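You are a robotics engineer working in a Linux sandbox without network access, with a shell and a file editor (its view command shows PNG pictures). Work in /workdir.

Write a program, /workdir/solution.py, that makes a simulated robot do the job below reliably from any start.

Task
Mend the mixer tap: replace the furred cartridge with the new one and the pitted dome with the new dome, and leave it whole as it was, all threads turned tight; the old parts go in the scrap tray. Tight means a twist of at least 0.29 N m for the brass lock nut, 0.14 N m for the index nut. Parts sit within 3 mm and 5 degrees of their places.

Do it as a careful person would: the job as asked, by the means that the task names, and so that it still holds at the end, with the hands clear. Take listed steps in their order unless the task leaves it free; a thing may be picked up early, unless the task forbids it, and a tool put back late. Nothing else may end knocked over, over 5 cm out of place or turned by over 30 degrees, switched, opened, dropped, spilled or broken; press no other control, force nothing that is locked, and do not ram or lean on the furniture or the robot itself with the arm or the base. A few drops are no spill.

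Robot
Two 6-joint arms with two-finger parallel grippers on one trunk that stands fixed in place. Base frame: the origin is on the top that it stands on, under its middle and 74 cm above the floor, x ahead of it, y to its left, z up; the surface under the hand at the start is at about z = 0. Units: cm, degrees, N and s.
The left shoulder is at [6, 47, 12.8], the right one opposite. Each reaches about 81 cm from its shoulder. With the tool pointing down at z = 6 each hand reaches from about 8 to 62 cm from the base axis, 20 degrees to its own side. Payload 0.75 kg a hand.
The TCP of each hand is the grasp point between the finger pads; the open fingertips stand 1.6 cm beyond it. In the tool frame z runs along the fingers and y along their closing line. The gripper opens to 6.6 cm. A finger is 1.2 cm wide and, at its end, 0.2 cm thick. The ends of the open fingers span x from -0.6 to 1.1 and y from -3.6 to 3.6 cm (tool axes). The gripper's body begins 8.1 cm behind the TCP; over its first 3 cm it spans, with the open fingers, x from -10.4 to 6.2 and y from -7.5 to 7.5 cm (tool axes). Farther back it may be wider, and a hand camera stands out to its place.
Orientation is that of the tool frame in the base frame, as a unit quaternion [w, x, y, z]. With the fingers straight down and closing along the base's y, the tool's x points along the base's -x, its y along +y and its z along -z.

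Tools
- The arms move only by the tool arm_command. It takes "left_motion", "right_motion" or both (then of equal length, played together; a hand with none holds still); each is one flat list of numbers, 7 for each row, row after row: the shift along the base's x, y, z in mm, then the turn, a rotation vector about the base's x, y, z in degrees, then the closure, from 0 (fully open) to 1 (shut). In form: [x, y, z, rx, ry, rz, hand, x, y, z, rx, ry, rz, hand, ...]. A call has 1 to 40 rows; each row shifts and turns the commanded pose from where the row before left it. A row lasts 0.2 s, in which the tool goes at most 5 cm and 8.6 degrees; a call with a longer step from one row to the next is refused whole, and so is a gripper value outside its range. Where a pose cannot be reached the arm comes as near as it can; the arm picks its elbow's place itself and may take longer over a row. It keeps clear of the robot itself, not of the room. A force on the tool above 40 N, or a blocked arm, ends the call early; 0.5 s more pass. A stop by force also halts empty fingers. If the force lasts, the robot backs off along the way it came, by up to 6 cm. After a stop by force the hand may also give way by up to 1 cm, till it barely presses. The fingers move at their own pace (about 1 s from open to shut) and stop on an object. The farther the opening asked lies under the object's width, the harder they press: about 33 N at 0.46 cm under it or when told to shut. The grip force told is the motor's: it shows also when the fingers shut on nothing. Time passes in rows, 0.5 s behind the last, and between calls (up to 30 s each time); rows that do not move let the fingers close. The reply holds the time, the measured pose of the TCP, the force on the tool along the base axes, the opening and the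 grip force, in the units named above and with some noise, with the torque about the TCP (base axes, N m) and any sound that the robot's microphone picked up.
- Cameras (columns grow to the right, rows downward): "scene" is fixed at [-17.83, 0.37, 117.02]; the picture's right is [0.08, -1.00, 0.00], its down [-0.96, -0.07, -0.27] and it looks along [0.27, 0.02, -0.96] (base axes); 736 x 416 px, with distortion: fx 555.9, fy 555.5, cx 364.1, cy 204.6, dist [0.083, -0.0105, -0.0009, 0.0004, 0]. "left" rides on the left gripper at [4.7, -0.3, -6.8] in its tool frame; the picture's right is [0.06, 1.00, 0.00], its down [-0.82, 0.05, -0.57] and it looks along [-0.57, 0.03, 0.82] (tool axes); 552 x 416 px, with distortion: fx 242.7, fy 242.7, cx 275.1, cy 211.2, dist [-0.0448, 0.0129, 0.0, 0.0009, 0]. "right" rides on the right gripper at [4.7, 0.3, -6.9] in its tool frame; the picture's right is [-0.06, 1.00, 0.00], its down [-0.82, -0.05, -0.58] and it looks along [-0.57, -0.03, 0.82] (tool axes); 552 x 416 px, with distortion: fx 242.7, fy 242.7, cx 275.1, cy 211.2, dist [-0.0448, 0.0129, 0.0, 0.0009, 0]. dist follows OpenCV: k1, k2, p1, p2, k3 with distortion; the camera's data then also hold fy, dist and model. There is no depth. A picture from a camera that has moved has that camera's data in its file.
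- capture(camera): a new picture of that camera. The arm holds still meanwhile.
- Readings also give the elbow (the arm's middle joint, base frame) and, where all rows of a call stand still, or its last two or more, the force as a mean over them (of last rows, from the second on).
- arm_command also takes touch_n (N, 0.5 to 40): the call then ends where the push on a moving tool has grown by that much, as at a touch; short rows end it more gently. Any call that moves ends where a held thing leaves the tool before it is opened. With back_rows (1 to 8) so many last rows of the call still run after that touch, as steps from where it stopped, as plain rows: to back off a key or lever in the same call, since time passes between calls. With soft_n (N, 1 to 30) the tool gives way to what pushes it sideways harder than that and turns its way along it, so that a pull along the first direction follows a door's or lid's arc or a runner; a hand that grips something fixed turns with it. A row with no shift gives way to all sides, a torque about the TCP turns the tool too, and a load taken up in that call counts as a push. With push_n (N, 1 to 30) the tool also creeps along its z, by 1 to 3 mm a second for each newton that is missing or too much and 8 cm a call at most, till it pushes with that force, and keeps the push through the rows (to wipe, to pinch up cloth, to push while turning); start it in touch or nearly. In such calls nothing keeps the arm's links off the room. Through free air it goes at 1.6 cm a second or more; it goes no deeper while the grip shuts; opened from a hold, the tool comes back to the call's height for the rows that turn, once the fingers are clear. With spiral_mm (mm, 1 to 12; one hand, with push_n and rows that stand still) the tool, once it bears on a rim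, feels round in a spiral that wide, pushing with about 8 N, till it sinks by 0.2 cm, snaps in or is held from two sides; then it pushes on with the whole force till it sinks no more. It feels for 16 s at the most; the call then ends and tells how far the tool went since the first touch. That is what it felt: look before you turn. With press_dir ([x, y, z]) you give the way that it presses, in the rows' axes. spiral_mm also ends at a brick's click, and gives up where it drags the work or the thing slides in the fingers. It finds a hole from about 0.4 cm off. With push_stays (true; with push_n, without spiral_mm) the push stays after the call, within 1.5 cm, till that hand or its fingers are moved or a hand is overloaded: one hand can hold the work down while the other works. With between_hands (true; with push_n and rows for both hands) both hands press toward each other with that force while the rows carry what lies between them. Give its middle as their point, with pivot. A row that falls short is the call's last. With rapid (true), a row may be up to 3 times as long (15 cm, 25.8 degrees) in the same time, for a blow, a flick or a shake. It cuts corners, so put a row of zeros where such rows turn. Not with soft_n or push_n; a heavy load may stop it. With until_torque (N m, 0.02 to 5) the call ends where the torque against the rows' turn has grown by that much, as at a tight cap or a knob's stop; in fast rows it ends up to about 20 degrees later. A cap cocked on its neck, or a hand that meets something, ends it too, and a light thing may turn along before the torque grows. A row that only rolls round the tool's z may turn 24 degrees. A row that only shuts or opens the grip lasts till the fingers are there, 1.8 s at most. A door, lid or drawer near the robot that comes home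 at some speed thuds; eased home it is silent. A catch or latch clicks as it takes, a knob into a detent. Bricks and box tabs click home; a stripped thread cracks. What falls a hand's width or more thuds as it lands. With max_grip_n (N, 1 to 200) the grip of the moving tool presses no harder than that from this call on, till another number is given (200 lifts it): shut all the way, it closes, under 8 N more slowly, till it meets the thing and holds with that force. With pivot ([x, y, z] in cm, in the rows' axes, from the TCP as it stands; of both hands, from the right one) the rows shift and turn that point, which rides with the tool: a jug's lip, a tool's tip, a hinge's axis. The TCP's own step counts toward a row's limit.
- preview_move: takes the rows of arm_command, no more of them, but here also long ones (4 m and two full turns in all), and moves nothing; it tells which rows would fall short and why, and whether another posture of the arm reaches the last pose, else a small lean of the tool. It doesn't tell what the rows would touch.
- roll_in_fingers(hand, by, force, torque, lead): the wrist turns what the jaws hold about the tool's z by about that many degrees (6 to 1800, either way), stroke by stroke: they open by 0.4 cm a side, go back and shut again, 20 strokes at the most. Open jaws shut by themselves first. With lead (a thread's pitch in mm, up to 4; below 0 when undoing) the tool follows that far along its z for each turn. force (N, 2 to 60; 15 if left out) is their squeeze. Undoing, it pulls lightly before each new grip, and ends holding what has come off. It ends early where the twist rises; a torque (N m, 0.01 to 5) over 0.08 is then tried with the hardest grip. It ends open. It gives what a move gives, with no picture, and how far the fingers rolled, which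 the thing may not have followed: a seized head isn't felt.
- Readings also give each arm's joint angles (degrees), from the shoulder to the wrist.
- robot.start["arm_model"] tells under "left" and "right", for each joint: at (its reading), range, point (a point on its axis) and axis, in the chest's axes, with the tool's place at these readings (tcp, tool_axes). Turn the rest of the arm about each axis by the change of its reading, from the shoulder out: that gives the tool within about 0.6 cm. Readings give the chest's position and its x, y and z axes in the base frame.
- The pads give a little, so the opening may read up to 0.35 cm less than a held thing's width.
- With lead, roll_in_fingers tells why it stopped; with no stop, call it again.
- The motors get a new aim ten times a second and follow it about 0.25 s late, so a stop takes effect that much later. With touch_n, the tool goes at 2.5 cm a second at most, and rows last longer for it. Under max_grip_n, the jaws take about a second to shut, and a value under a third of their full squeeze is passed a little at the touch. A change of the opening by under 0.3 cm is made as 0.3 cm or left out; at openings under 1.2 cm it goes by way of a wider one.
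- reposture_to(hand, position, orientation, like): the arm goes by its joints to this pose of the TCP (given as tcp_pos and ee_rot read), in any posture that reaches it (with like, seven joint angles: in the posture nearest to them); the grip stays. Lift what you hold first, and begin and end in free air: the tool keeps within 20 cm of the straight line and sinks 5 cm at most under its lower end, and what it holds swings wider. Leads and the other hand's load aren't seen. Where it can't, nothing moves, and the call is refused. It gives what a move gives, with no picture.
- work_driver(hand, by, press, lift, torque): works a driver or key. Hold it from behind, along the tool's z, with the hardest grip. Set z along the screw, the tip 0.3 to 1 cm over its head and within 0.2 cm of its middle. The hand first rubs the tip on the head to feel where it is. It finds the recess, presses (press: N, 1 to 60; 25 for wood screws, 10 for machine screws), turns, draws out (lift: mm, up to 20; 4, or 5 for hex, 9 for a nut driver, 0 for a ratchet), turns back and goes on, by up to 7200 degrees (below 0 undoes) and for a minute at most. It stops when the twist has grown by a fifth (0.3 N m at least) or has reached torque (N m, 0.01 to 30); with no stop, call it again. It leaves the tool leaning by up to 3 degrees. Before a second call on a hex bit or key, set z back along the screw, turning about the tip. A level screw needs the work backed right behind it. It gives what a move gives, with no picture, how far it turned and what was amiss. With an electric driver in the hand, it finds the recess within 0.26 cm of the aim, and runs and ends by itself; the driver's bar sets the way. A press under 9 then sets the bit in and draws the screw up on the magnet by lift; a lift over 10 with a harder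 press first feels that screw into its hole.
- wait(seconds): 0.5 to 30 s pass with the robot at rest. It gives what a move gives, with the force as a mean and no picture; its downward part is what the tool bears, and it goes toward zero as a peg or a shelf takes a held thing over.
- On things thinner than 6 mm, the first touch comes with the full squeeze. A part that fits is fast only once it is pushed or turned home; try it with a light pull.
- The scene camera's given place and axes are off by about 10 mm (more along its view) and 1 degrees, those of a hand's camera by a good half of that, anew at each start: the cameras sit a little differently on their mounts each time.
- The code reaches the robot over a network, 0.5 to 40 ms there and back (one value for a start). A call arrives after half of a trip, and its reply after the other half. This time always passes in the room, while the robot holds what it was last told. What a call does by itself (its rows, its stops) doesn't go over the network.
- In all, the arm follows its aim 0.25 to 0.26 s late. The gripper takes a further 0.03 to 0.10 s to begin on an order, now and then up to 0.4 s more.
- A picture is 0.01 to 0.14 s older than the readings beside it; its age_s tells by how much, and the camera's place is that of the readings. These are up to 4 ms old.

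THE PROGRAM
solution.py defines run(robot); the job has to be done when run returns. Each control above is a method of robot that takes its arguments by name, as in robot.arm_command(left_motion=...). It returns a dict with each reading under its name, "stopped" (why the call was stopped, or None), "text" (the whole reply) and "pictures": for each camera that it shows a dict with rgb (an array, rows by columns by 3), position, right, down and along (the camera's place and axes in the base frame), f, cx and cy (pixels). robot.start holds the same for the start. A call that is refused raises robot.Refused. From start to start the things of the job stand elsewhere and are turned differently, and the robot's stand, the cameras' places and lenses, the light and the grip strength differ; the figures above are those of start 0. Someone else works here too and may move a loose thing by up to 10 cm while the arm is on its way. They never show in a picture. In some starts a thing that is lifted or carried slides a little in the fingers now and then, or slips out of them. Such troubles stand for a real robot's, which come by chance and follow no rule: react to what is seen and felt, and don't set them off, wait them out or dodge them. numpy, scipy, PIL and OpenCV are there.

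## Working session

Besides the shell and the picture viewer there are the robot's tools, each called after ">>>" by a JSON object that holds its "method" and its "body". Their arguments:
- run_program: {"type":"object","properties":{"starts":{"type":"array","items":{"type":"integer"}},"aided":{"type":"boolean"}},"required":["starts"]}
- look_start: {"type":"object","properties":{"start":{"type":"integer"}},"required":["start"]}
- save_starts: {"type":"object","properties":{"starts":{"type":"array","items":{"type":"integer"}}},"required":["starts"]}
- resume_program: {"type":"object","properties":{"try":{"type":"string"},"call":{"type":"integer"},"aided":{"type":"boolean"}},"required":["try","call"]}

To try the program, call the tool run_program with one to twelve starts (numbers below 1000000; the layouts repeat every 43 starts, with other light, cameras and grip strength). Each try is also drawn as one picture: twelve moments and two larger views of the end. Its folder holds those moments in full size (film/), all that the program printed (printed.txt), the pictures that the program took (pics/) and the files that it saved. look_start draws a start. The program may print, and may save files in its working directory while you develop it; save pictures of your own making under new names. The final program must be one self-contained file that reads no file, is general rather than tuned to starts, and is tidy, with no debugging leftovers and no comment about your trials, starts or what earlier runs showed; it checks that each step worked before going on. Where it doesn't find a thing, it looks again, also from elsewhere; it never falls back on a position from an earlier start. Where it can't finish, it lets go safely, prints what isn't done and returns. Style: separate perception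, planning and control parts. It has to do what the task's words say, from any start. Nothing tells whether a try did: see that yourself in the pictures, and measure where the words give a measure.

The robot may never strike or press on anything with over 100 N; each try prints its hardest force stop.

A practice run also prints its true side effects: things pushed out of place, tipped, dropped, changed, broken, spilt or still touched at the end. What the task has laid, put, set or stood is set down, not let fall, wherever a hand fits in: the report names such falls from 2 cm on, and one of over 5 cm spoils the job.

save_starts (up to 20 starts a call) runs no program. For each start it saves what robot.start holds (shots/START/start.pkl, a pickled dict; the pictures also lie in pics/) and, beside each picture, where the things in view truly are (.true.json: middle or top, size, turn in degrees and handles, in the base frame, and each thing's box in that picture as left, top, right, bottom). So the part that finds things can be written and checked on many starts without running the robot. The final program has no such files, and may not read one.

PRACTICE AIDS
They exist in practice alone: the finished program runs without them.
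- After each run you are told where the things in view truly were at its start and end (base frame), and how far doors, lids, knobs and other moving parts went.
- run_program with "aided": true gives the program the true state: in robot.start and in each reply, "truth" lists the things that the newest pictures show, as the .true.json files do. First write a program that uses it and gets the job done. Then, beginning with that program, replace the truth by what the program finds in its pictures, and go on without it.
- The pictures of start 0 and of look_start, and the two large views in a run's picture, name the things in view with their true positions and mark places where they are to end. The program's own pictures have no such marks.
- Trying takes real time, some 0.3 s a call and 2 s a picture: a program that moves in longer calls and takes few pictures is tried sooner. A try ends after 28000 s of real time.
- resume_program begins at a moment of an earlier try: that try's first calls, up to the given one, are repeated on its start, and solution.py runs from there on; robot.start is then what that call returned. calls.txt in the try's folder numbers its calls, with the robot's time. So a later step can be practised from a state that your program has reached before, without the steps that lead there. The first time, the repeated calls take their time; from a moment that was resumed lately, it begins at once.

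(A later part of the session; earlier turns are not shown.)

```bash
                return hand.set_down(spot.p, self.plan_put(spot.p, self.hand_yaws_for(heading(spot.R[:, 0]))))
            self.bench.taken_spots.append(spot.p)
        raise Trouble(f"there is no room to put the {part.name} down")

    def scrap(self):
        """Set the held part down in the scrap tray."""
        bench, part = self.bench, self.hand.part
        before = bench.tray
        self.locate_tray()
        for other, pose in bench.loose.items():
            if before and np.abs(before.to_local(pose.p)[:2]).max() < TRAY_HALF:
                bench.loose[other] = pose.shifted(bench.tray.p - before.p)
        spot = bench.tray_spot(part).p
        self.hand.set_down(spot, self.plan_put(spot, self.hand_yaws_for(0)))
        if not bench.in_tray(bench.loose[part].p, 0.7 * part.shape.radius):
            raise Trouble(f"the {part.name} is not in the tray")

    def mount(self, part):
        """Bring the held part onto the tap and make it fast."""
        hand, fitting = self.hand, FITTINGS[part]
        if part in THREADS:
            if abs(hand.upright_pitch()) > 5:
                raise Trouble(f"the {part.name} is askew in the fingers")
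            rotation = hand.on_axis(0, hand.stroke_yaw(1)).R
            friction = hand.wrist_friction()
        else:
            rotation = self.plan_put(at_height(hand.tap, max(fitting.entry - 3.5, fitting.rest)),
                                     self.hand_yaws_for(self.bench.lever_heading))
        hand.lower_onto_tap(rotation, *fitting)
        hand.part = None
        self.bench.mounted.append(part)
        if part in THREADS:
            twist = hand.screw_on(part, THREADS[part], friction)
            print(f"The {part.name} is tightened to about {twist:.2f} N m.")
        else:
            hand.release(hand.opening_for(part))
        if part is LEVER and "snap" not in hand.heard and not hand.push_home(part, 1.8, 30.0):
            raise Trouble("the lever doesn't snap onto the stem")
        self.check_seat(part)

    def check_seat(self, part):
        hand = self.hand
        hand.open(hand.opening_for(part))
        above = Pose(at_height(hand.pose.p, part.seat + part.grip + 3.0), hand.pose.R)
        hand.glide(hand.model.reaching(above) or above, step=0.8)
        seat = self.bench.seat(part, hand.tap)
        seen = hand.measure(part, seat, 1.5, 1.0)
        if seen is None or np.linalg.norm(seen.p - seat.p) > 0.35:
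            raise Trouble(f"the {part.name} doesn't sit in its place")

    # --- steps, each tried again after a mishap ---

    def persist(self, part, attempt):
        for tries_left in reversed(range(self.TRIES)):
            try:
                return attempt()
            except Trouble as trouble:
                if not tries_left:
                    raise
                print(f"{str(trouble).capitalize()}; trying again.")
                self.free_hand()

    def free_hand(self):
        """Put down what the hand holds, or let go of what it grips, and rise."""
        hand = self.hand
        if hand.part and hand.held:
            self.park()
        else:
            hand.release(max(hand.width + 1.2, 4.0))
        above = Pose(at_height(hand.pose.p, hand.carry_height), hand.pose.R)
        hand.go(hand.model.reaching(above) or above)

    def remove(self, part, put_away):
        def attempt():
            self.detach(part) if part in self.bench.mounted else self.pick(part)
            put_away()

        self.persist(part, attempt)

    def install(self, part):
        def attempt():
            self.detach(part) if part in self.bench.mounted else self.pick(part)
            self.mount(part)

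        self.persist(part, attempt)

    def stand_clear(self):
        try:
            self.free_hand()
            self.hand.retreat()
        except (Trouble, self.robot.Refused) as trouble:
            print(f"The hand could not be brought clear: {trouble}.")


def run(robot):
    job = Job(robot)
    steps = job.steps()
    try:
        while steps:
            steps[0][1]()
            steps.pop(0)
    except (Trouble, robot.Refused) as trouble:
        print(f"Stopped: {trouble}. Not done: {', '.join(name for name, _ in steps)}.")
    job.stand_clear()
    if not steps:
        print("The tap is mended.")
E
python3 - <<'E'
s=open('p0_geometry.py').read()
s=s.replace('from scipy.spatial.transform','from scipy.spatial import cKDTree\nfrom scipy.spatial.transform')
open('p0_geometry.py','w').write(s)
s=open('p1_see.py').read()
s=s.replace('''        return {name: (paint * self.open)''','''        light = tone.mean(2)
        paints["white"] = paints["grey"] * ramp(light - np.median(light[wood] if wood.any() else light), -0.2, 0.0)
        return {name: (paint * self.open)''')
s=s.replace('''def find_tray(''','''def find_held(view, shape, expected):
    """A sighting of the held part, in a level frame at the fingers whose y runs along their closing line."""
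    pose = align(view, shape, expected, 1.0, 1.5)
    if len(shape.bars):
        pose = spin([view], shape, pose, 20.0)
    centred = Pose(pose.p * [1, 0, 1], pose.R)
    pose = refine([view], shape, pose, centred, [1, 0.1, 1, 0.5, 2.0, 10 if len(shape.bars) else 0])
    return Sighting(pose, judge(view, shape, pose))


def spot_is_bare(view, shape, pose):
    grid = square_grid(shape.radius + 1.5, 0.4).reshape(-1, 2)
    disc = np.c_[grid, np.zeros(len(grid))][np.linalg.norm(grid, axis=1) < shape.radius + 1.5]
    return paint_share(view, "wood", pose.to_world(disc)) > 0.93


def find_tray(''')
open('p1_see.py','w').write(s)
s=open('p2_plan.py').read()
s=s.replace("room = min(clearance(model, joints, opening, obstacles) for joints in path)","room = min(clearance(model, joints, opening, obstacles) for joints in path) if len(obstacles) else 10.0")
s=s.replace("""    def obstacles(self, without=None):
        return np.vstack([self.things(without), self.clutter()])""","""    def obstacles(self, without=None):
        return np.vstack([self.things(without), self.clutter()]) if self.tap else np.zeros((0, 3))""")
open('p2_plan.py','w').write(s)
s=open('p4_hand.py').read()
s=s.replace("""        obstacles = self.bench.obstacles() if self.bench.tap else None
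        vias = route(self.model, self.q, goal, self.carry_height, self.width, obstacles)""","""        vias = route(self.model, self.q, goal, self.carry_height, self.width, self.bench.obstacles())""")
open('p4_hand.py','w').write(s)
s=open('p3_arm.py').read()
s=s.replace('''        self.closure, self.held = 0.0, None
        self.q = None
''','''        self.held, self.heard = None, []
''')
s=s.replace('''        self.aim, self.anchored = self.q + self.edges.mean(0), False
''','''        self.closure = float(np.clip(1 - self.width / MAX_OPENING, 0, 1))
        self.aim, self.anchored = self.q + self.edges.mean(0), False
''',1)
s=s.replace('''        self.reply = reply
''','''        self.heard += [sound for line in reply["text"].splitlines() if line.startswith("heard:")
                       for sound in line[6:].replace(",", " ").split()]
''')
s=s.replace('''    def _call(self''','''    def steady_twist(self):
        readings = [self.twist]
        for _ in range(2):
            self.rest(1)
            readings.append(self.twist)
        return float(np.mean(readings))

    def wrist_friction(self):
        """In free air: what the twist reads when the hand turns clockwise against nothing."""
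        way = -1 if self.q[5] > 0 else 1
        self.roll(min(way, 0) * 24 - 6)
        readings = []
        for _ in range(3):
            self.roll(8.0)
            readings.append(self.steady_twist())
        return float(np.mean(readings))

    def _call(self''')
s=s.replace('''    def slide(self, goal, limit, step=0.3):
        """Go straight down or up to `goal`, with at most `limit` N; returns how far it fell short."""''','''    def slide(self, goal, limit, step=0.3, until=None):
        """Go straight down or up to `goal` with at most `limit` N, or `until` that sound; returns the shortfall."""''')
s=s.replace("            if left < 0.05:","            if left < 0.05 or until in self.heard:")
s=s.replace('''        lag = self.edges.mean(0) + way * (self.edges[1] - self.edges[0]) / 2
''','''        lag = self.edges.mean(0) + way * (self.edges[1] - self.edges[0]) / 2
        self.anchored = False
''')
s=s.replace('''        return self._follow(aims[1:])''','''        self.anchored = False
        return self._follow(aims[1:])''')
open('p3_arm.py','w').write(s)
E
cat > x_dev.py <<'E'


# ---- development harness: logging only ----
import pickle,time,traceback,os
np.set_printoptions(precision=2, suppress=True, linewidth=220)
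LOGF=None; META=[]; DEV=dict(n=0,truth=None,job=None,depth=0,pic=0,t=0)
def log(*a):
    global LOGF
    if LOGF is None: LOGF=open('log.txt','w')
    print('%4d'%DEV['n']+' '*DEV['depth'],*a,file=LOGF); LOGF.flush()
class Spy:
    def __init__(s,robot): s.robot=robot; s.start=robot.start; s.Refused=robot.Refused
    def __getattr__(s,name):
        def f(**kw):
            DEV['n']+=1; r=getattr(s.robot,name)(**kw)
            if name=='capture': DEV['truth']=r.get('truth'); DEV['pic']=DEV['n']; return r
            extra=[l for l in r['text'].split('\n') if l and not l.startswith(('t:','left_','right_','chest','right joints allow','left joints allow','stops so far','taken'))]
            if extra: log('TEXT',name,extra)
            DEV['t']=r['t']
            return r
        return f
def fmt(x):
    if isinstance(x,Part): return x.name
    if isinstance(x,Shape): return next((p.name for p in ALLP if p.shape is x),'shape')
    if isinstance(x,Pose): return '%s/%.0f'%(x.p,heading(x.R[:,0])) if x.R[2,2]>0 else '%s/y%.0f/t%.0f'%(x.p,yaw_of(x),np.degrees(np.arccos(min(1,-x.R[2,2]))))
    if isinstance(x,Sighting): return '%s s%.2f'%(fmt(x.pose),x.score)
    if isinstance(x,Grasp): return '%s room %.1f'%(fmt(x.pose),x.room)
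    if isinstance(x,float): return '%.2f'%x
    if isinstance(x,np.ndarray): return str(x) if x.size<=6 and x.ndim==1 else '.'
    if isinstance(x,(list,tuple)): return '['+', '.join(fmt(v) for v in x[:3])+']'
    if isinstance(x,(View,Hand,Job,ArmModel)) or callable(x): return getattr(x,'side','') or '.'
    return str(x)
ALLP=[INDEX_NUT,LEVER,LOCK_NUT,OLD_DOME,NEW_DOME,OLD_CARTRIDGE,NEW_CARTRIDGE]
def truth_of(part):
    for t in DEV['truth'] or []:
        if part.name in t['name'] and 'centre' in t:
            c=np.array([*t['centre'][:2],t['foot_top_z'][0]],float)
            if part is LEVER: c-=level(t['yaw']+270)*3.45
            return c,t['yaw']+270,t['tilt']
def traced(cls,name,enter=False,after=None):
    f=getattr(cls,name)
    def g(*a,**k):
        if enter: log('>',name,*map(fmt,a[1:])); DEV['depth']+=1
        try: r=f(*a,**k)
        except Trouble as e:
            if not getattr(e,'told',0): e.told=1; log('!! TROUBLE in',name,e,'p',DEV['job'].hand.pose.p,'w',DEV['job'].hand.width)
            raise
        finally: DEV['depth']-=enter
        if not enter: log(name,*map(fmt,a[1:]),'->',fmt(r),*(after(a,r) if after else ()))
        return r
    setattr(cls,name,g)
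for n in('survey','remove','install','pick','detach','park','scrap','mount','locate','locate_tray','free_hand','check_seat'): traced(Job,n,True)
for n in('plan_pick',): traced(Job,n)
for n in('grip','set_down','unscrew','screw_on','lower_onto_tap','push_home','calibrate'): traced(Hand,n,True)
def vs(h,part,pose):
    t=truth_of(part)
    if not t or pose is None: return ()
    T=DEV.get('tap'); return ('TRUE',t[0],'tilt',t[2],'err',pose.p-t[0]-(h.tap-T if T is not None else 0))
traced(Hand,'measure',after=lambda a,r:vs(a[0],a[1],r))
traced(Hand,'inspect',after=lambda a,r:(a[0].part.name,'hold',a[0].hold.p,'pitch %.1f'%a[0].upright_pitch(),'s%.2f'%DEV['held'].score,*vs(a[0],a[0].part,a[0].pose@a[0].hold)))
traced(Hand,'slide',after=lambda a,r:('p',a[0].pose.p,'F',a[0].force))
traced(Hand,'close'); traced(Hand,'wrist_friction'); traced(Hand,'_turn_until_tight',after=lambda a,r:('z %.2f'%a[0].pose.p[2],np.array(DEV.pop('tw',[])[-22:])))
traced(Calibration,'fit_fingers'); traced(Calibration,'swing')
traced(Calibration,'fit_tap',after=lambda a,r:([len(m[1]) for m in a[0].marks],'q',a[0].quality(),a[0].model.errors,a[0].tap))
_roll=Hand.roll
def roll(s,a,**k):
    r=_roll(s,a,**k)
    if 0<a<50: DEV.setdefault('tw',[]).append(s.twist)
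    return r
Hand.roll=roll
_settle=Hand.settle
def settle(s,g,point=(0,0,0),**k):
    r=_settle(s,g,point,**k)
    if not r: log('settle failed',s.error(g,point))
    return r
Hand.settle=settle
_find,_held=find,find_held
def find(view,shape,near,reach,*a,**k):
    r=_find(view,shape,near,reach,*a,**k); META.append(dict(kind='find',pic=view.pic,shape=fmt(shape),near=tuple(near),reach=reach,cam=tuple(view.camera),res=[(tuple(x.pose),x.score) for x in r]))
    if DEV['job'].bench.tap and 'locate' in ''.join(x.name for x in traceback.extract_stack()) or reach in(3.,2.): log('   find',view.pic,fmt(shape),fmt(r))
    return r
def find_held(view,shape,exp):
    r=DEV['held']=_held(view,shape,exp); META.append(dict(kind='held',pic=view.pic,shape=fmt(shape),near=tuple(exp),cam=tuple(view.camera),res=[(tuple(r.pose),r.score)])); return r
_vinit=View.__init__
def vinit(s,rgb,lens,camera,covered=(),joints=None):
    _vinit(s,rgb,lens,camera,covered,joints); s.pic=DEV['pic']; h=DEV['job'].hand
    META.append(dict(kind='view',pic=s.pic,lens=lens.__dict__,cam=tuple(camera),covered=covered,q=joints,side=h.side,w=h.width,tool=tuple(h.pose),errors=h.model.errors.copy(),truth=DEV['truth'],tap=h.tap))
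View.__init__=vinit
_survey=Job.survey
def survey(s):
    T={t['name']:t for t in s.robot.start.get('truth',[])}
    _survey(s); b=s.bench
    if 'index nut' in T: DEV['tap']=at_height(T['index nut']['centre'],0)
    log('TAP',fmt(b.tap),'true',DEV.get('tap'),'lever %.1f'%b.lever_heading,'tray',fmt(b.tray),T.get('scrap tray',{}).get('centre'),[(p.name,v.p,T.get(p.name,{}).get('centre')) for p,v in b.loose.items()])
    im=np.zeros((*b.bare.shape,3),np.uint8); im[b.seen]=90; im[b.bare]=(90,160,210); im[b.white&~b.bare]=255; im=cv2.resize(im,None,fx=5,fy=5,interpolation=0)
    for P,col in((b.clutter(),None),(b.things(),(0,160,0))):
        for x,y,z in P[np.argsort(P[:,2])]: cv2.circle(im,(int((y+72.5)*5),int((x+14.5)*5)),1,col or ((0,0,255) if z>5 else (255,0,0)),-1)
    cv2.imwrite('map.png',im[::-1,::-1])
Job.survey=survey
_jinit=Job.__init__
def jinit(s,robot): _jinit(s,robot); DEV['job']=s
Job.__init__=jinit
_steps=Job.steps
Job.steps=lambda s:_steps(s)[:globals().get('NSTEPS',99)]
_run=run
def run(robot):
    t0=time.time(); c0=time.process_time()
    try: _run(Spy(robot))
    except Exception: log(traceback.format_exc()); raise
    finally:
        log('END t',DEV['t'],'real %.0f cpu %.0f'%(time.time()-t0,time.process_time()-c0))
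        h=DEV['job'].right; pickle.dump(dict(meta=META,errors=h.model.errors,tap=h.tap,start={k:v for k,v in robot.start.items()}),open('meta.pkl','wb'))
E
cat > dev.sh <<'E'
#!/bin/bash
cd /workdir/dev; cat p0_geometry.py p1_see.py p2_plan.py p3_arm.py p4_hand.py p5_job.py x_dev.py > ../solution.py; [ -n "$1" ] && echo "$1" >> ../solution.py; python3 -m py_compile ../solution.py; python3 -m pyflakes ../solution.py 2>/dev/null | head
E
chmod +x dev.sh; ./dev.sh NSTEPS=1; wc -l ../solution.py
```

```text
1890 ../solution.py
```

>>> {"method": "run_program", "body": {"starts": [0], "aided": true}}

```text
start 0: the program ran to its end; ended at 84 s after 64 calls; force stops 0; side effects: none; picture: runs/026_start0/film.png
truly, at the start (base frame, cm): new cartridge middle [7.4, -9.0, 5.0], turned -125.0 degrees; new dome middle [33.2, -14.1, 2.2], turned -94.0 degrees; tap lever middle [17.3, -2.0, 19.0], turned -150.0 degrees; index nut middle [19.0, -5.0, 20.5], turned -150.0 degrees; pitted dome middle [19.0, -5.0, 15.1], turned -150.0 degrees; mixer scrap top [26.5, -38.0, 0.4], turned -91.0 degrees; tap leaflet middle [41.9, 30.2, 13.3], turned -86.0 degrees; scrap tray middle [26.5, -38.0, 1.3], turned -91.0 degrees; large float middle [0.0, -29.0, 1.3], turned -79.0 degrees
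truly, at the end (base frame, cm): new cartridge middle [7.4, -9.0, 5.0], turned -125.0 degrees; new dome middle [33.2, -14.1, 2.2], turned -94.0 degrees; tap lever middle [17.3, -2.0, 19.0], turned -150.0 degrees; index nut middle [19.0, -5.0, 20.5], turned -150.0 degrees; pitted dome middle [19.0, -5.0, 15.1], turned -150.0 degrees; mixer scrap top [26.5, -38.0, 0.4], turned -91.0 degrees; tap leaflet middle [41.9, 30.2, 13.3], turned -86.0 degrees; scrap tray middle [26.5, -38.0, 1.3], turned -91.0 degrees; easing oil cap middle [61.0, -63.0, 15.2], turned -103.0 degrees; tap grease lid middle [59.0, -50.0, 4.2], turned -86.0 degrees; tap grease tub middle [59.0, -50.0, 2.4], turned -86.0 degrees
The tap is mended.
```

```bash
cd /workdir/dev; ./L | cut -c1-260
```

```text
/workdir/runs/026_start0
   0 > survey
   5  fit_fingers . 6.59 -> 0.99
  26  > calibrate [17.38 -4.88  0.  ]/0 20.00 index nut 19.70
  40   fit_tap [., ., .] index nut 19.70 -> None [1, 1, 1, 1] q 4 [ 0.01 -0.57 -0.23 -0.95  0.48  4.86  0.41  0.49 -0.7  -0.07  0.41  0.49] [18.76 -5.39  0.  ]
  40      find 30 index nut [[18.9  -4.83 19.31]/-2 s0.34]
  40      find 34 index nut [[18.92 -4.75 18.95]/-2 s0.39]
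  40      find 37 index nut [[18.49 -5.58 19.91]/-2 s0.59]
  40      find 40 index nut [[18.76 -5.6  19.69]/-2 s0.52]
  40   fit_tap [., ., .] index nut 19.70 -> None [3, 3, 3, 3] q 12 [-0.02  0.36 -0.18 -4.22 -0.43  3.49  0.42  0.47 -0.7  -0.12  0.51  0.48] [20.06 -5.65 -0.37]
  40   fit_tap [., ., .] index nut 19.70 -> None [3, 3, 3, 3] q 12 [-0.02 -0.08  0.17 -4.39 -0.5   3.49  0.42  0.46 -0.7  -0.11  0.53  0.49] [20.16 -5.79 -0.39]
  60   fit_tap [., ., .] index nut 19.70 1.50 9 -> None [3, 3, 3, 3, 3, 3, 3, 4, 4, 3] q 30 [ 0.    0.15  0.04 -4.57 -0.63  4.57  0.42  0.48 -0.7  -0.15  0.46  0.52] [20.4  -5.68 -1.36]
  60   fit_tap [., ., .] index nut 19.70 0.80 3 -> None [3, 3, 3, 3, 3, 3, 3, 4, 4, 3] q 31 [ 0.    0.13  0.06 -4.57 -0.62  4.53  0.42  0.48 -0.7  -0.15  0.46  0.51] [20.4  -5.69 -1.31]
  60  swing 2.49 -> None
  60 TAP [18.58 -5.11  0.  ]/1 true [19. -5.  0.] lever 121.0 tray None [26.5, -38.0, 1.3] [('new cartridge', array([ 6.95, -9.14, -0.38]), [7.4, -9.0, 5.0]), ('new dome', array([ 33.26, -13.87,  -0.6 ]), [33.2, -14.1, 2.2])]
  60 > free_hand
  64 END t 83.6 real 68 cpu 12
```

```bash
cd /workdir/dev && ls && cat dev.sh mk.sh L M && wc -l p*.py x_dev.py && cat p0_geometry.py
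```

```text
L
M
__pycache__
base.py
cam.py
dev.sh
fing.py
kin.py
lay.py
lib.py
mk.sh
mont.py
p0_geometry.py
p1_see.py
p2_plan.py
p3_arm.py
p4_hand.py
p5_job.py
see.py
study.py
summ.py
t1.py
t2.py
t3.py
t4.py
x_dev.py
x_early.py
x_probe.py
x_run.py
#!/bin/bash
cd /workdir/dev; cat p0_geometry.py p1_see.py p2_plan.py p3_arm.py p4_hand.py p5_job.py x_dev.py > ../solution.py; [ -n "$1" ] && echo "$1" >> ../solution.py; python3 -m py_compile ../solution.py; python3 -m pyflakes ../solution.py 2>/dev/null | head
#!/bin/bash
cd /workdir/dev; cat "$@" > ../solution.py; python3 -m py_compile ../solution.py
#!/bin/bash
d=$(ls -d /workdir/runs/* | tail -1); echo $d; cat $d/log.txt
#!/bin/bash
cd /workdir; python3 dev/mont.py view/b.png ${2:-4} ${3:-0.85} $(ls $(ls -d runs/* | tail -1)/pics/*_right.png | tail -${1:-8})
  228 p0_geometry.py
  478 p1_see.py
  196 p2_plan.py
  242 p3_arm.py
  305 p4_hand.py
  328 p5_job.py
  112 x_dev.py
 1889 total
"""Mend the mixer tap: new cartridge, new dome, threads tight, old parts in the scrap tray.

Lengths are in cm and angles in degrees. The file has four parts: geometry, perception,
planning and control; the job itself is at the end.
"""
import itertools
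from collections import namedtuple

import cv2
import numpy as np
from scipy.optimize import least_squares
from scipy.spatial import cKDTree
from scipy.spatial.transform import Rotation

# ======================================================================================
# Geometry
# ======================================================================================

UP = np.array([0.0, 0.0, 1.0])
FINGERS_DOWN = np.diag([-1.0, 1.0, -1.0])
MAX_OPENING = 6.6


def turn(rotvec):
    """Rotation matrix of a rotation vector in degrees."""
    return cv2.Rodrigues(np.radians(np.asarray(rotvec, float)))[0]


def rotvec_of(matrix):
    return Rotation.from_matrix(matrix).as_rotvec(degrees=True)


def unit(vector):
    return vector / np.linalg.norm(vector, axis=-1, keepdims=True)


def wrap(angle):
    return (angle + 180.0) % 360.0 - 180.0


def heading(vector):
    return float(np.degrees(np.arctan2(vector[1], vector[0])))


def level(angle):
    """Level unit vector with this heading."""
    return np.array([np.cos(np.radians(angle)), np.sin(np.radians(angle)), 0.0])


def at_height(point, z):
    return np.array([point[0], point[1], z], float)


def nearest_rotation(matrix):
    u, _, vt = np.linalg.svd(matrix)
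    return u @ vt


class Pose(namedtuple("Pose", "p R")):
    """A frame: its origin and its axes (columns)."""

    def __matmul__(self, other):
        return Pose(self.p + self.R @ other.p, self.R @ other.R)

    def inverse(self):
        return Pose(-self.R.T @ self.p, self.R.T)

    def to_world(self, points):
        return np.asarray(points, float) @ self.R.T + self.p

    def to_local(self, points):
        return (np.asarray(points, float) - self.p) @ self.R

    def shifted(self, shift):
        return Pose(self.p + shift, self.R)


def hand_pose(point, yaw, pitch=0.0):
    """Fingers down, the camera looking toward `yaw`; `pitch` swings the fingers that way."""
    return Pose(np.array(point, float), turn(UP * yaw) @ turn([0, -pitch, 0]) @ FINGERS_DOWN)


def yaw_of(pose):
    return heading(pose.R[:, 1]) - 90.0


class Chain:
    """Kinematics of one arm, from the robot's own description; both arms count their angles alike."""

    JOINTS = [0, 1, 3, 4, 5, 6]
    STRAIGHT_ELBOW = 14.0

    def __init__(self, start, side):
        self.side = side
        model = start["arm_model"][side]
        chest = np.array(start["chest position"], float)
        mirror = np.sign(model["axis"][0][2])
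        self.signs = np.array([mirror, 1, 1, mirror, 1, mirror])
        self.zero = np.array(model["at"])[self.JOINTS] * self.signs
        self.limits = np.sort(np.array(model["range"])[self.JOINTS] * self.signs[:, None])
        self.points = np.array(model["point"])[self.JOINTS] + chest
        self.axes = unit(np.array(model["axis"])[self.JOINTS]) * self.signs[:, None]
        across = unit(np.cross(self.axes[5], model["tool_axes"][0]))
        tcp = self.points[5] + self.axes[5] * (self.axes[5] @ (model["tcp"] + chest - self.points[5]))
        self.tool = Pose(tcp, np.c_[np.cross(across, self.axes[5]), across, self.axes[5]])
        self.shoulder = self.points[1]

    def links(self, q):
        """The tool's pose, and a point on and the direction of each joint's axis."""
        frame, points, axes = Pose(np.zeros(3), np.eye(3)), [], []
        for point, axis, angle in zip(self.points, self.axes, q - self.zero):
            points.append(frame.to_world(point))
            axes.append(frame.R @ axis)
            rotation = turn(axis * angle)
            frame = frame @ Pose(point - rotation @ point, rotation)
        return frame @ self.tool, np.array(points), np.array(axes)

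    def forward(self, q):
        return self.links(q)[0]

    def inverse(self, goal, seed):
        """Joint angles near `seed` that put the tool at `goal`, or None."""
        q, lever = np.array(seed, float), 20.0
        for _ in range(40):
            pose, points, axes = self.links(q)
            error = np.r_[goal.p - pose.p, np.radians(rotvec_of(goal.R @ pose.R.T)) * lever]
            if np.linalg.norm(error) < 1e-3:
                return q
            jacobian = np.r_[np.cross(axes, pose.p - points).T, axes.T * lever]
            step = np.degrees(np.linalg.solve(jacobian.T @ jacobian + 0.05 * np.eye(6), jacobian.T @ error))
            q += step * min(1.0, 20.0 / np.abs(step).max())
        return None

    def joints_in(self, reply):
        """The joint readings of a reply, refined by its finer reading of the tool's place."""
        q = np.array(reply[self.side + "_joint angles"])[self.JOINTS] * self.signs
        pose, points, axes = self.links(q)
        jacobian = np.radians(np.cross(axes, pose.p - points).T)
        gap = np.array(reply[self.side + "_tcp_pos"]) - pose.p
        return q + jacobian.T @ np.linalg.solve(jacobian @ jacobian.T + 0.02 * np.eye(3), gap)


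class Lens:
    def __init__(self, picture):
        self.matrix = np.array([[picture["f"], 0, picture["cx"]],
                                [0, picture.get("fy", picture["f"]), picture["cy"]], [0, 0, 1.0]])
        self.dist = np.array(picture.get("dist", np.zeros(5)), float)
        self.f = float(picture["f"])

    def project(self, points):
        """Pixels of points given in the camera's frame."""
        depth = np.maximum(points[..., 2], 0.3)
        x, y = points[..., 0] / depth, points[..., 1] / depth
        k1, k2, p1, p2, k3 = self.dist
        r2 = np.minimum(x * x + y * y, 3.0)
        gain = 1 + r2 * (k1 + r2 * (k2 + r2 * k3))
        u = x * gain + 2 * p1 * x * y + p2 * (r2 + 2 * x * x)
        v = y * gain + p1 * (r2 + 2 * y * y) + 2 * p2 * x * y
        return np.stack([u * self.matrix[0, 0] + self.matrix[0, 2], v * self.matrix[1, 1] + self.matrix[1, 2]], -1)

    def rays(self, pixels):
        flat = cv2.undistortPoints(np.array(pixels, float).reshape(-1, 1, 2), self.matrix, self.dist).reshape(-1, 2)
        return np.c_[flat, np.ones(len(flat))]


def given_pose(picture):
    axes = np.array([picture["right"], picture["down"], picture["along"]], float).T
    return Pose(np.array(picture["position"], float), nearest_rotation(axes))


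class ArmModel:
    """An arm with the errors of its joint readings and of its camera's mount put right."""

    def __init__(self, start, side):
        self.chain = Chain(start, side)
        picture = start["pictures"][side]
        self.lens = Lens(picture)
        self.given_mount = self.chain.forward(self.chain.joints_in(start)).inverse() @ given_pose(picture)
        self.errors = np.zeros(12)

    @property
    def offsets(self):
        return self.errors[:6]

    def mount(self, errors=None):
        errors = self.errors if errors is None else errors
        return Pose(self.given_mount.p + errors[6:9], self.given_mount.R @ turn(errors[9:12]))

    def tool(self, q, errors=None):
        return self.chain.forward(q + (self.errors if errors is None else errors)[:6])

    def camera(self, q, errors=None):
        return self.tool(q, errors) @ self.mount(errors)

    def allows(self, q):
        low, high = self.chain.limits.T
        return q[2] >= Chain.STRAIGHT_ELBOW and bool(np.all((q > low + 2) & (q < high - 1.5)))

    def joints_for(self, goal):
        """The joint readings at which the tool is at `goal`, or None."""
        swing = heading(goal.p - self.chain.shoulder)
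        q = self.chain.inverse(goal, [swing, 15, 75, 0, 85, wrap(swing - yaw_of(goal))])
        if q is None:
            return None
        q = wrap(q - self.offsets)
        return q if self.allows(q) else None

    def reaching(self, pose):
        """`pose` with the fingers swung outward as far as it takes to reach it, or None."""
        axis = level(heading(pose.p - self.chain.shoulder) - 90)
        leaning = (Pose(pose.p, turn(axis * lean) @ pose.R) for lean in range(0, 51, 5))
        return next((option for option in leaning if self.joints_for(option) is not None), None)

    def line(self, q, goal, step):
        """Joint readings along the straight way from `q` to `goal`, or None."""
        end = self.joints_for(goal)
        if end is None:
            return None
        first, last = (self.tool(np.r_[joints[:5], 0.0]) for joints in (q, end))
        swing = rotvec_of(last.R @ first.R.T)
        count = int(max(np.linalg.norm(last.p - first.p) / step, (np.linalg.norm(swing) + abs(end[5] - q[5])) / 7.5)) + 1
        path, seed = [], np.r_[q[:5], 0.0] + self.offsets
        for share in np.arange(1, count + 1) / count:
            seed = self.chain.inverse(Pose(first.p + (last.p - first.p) * share, turn(swing * share) @ first.R), seed)
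            if seed is None:
                return None
            path.append(np.r_[(seed - self.offsets)[:5], q[5] + (end[5] - q[5]) * share])
        return path
```

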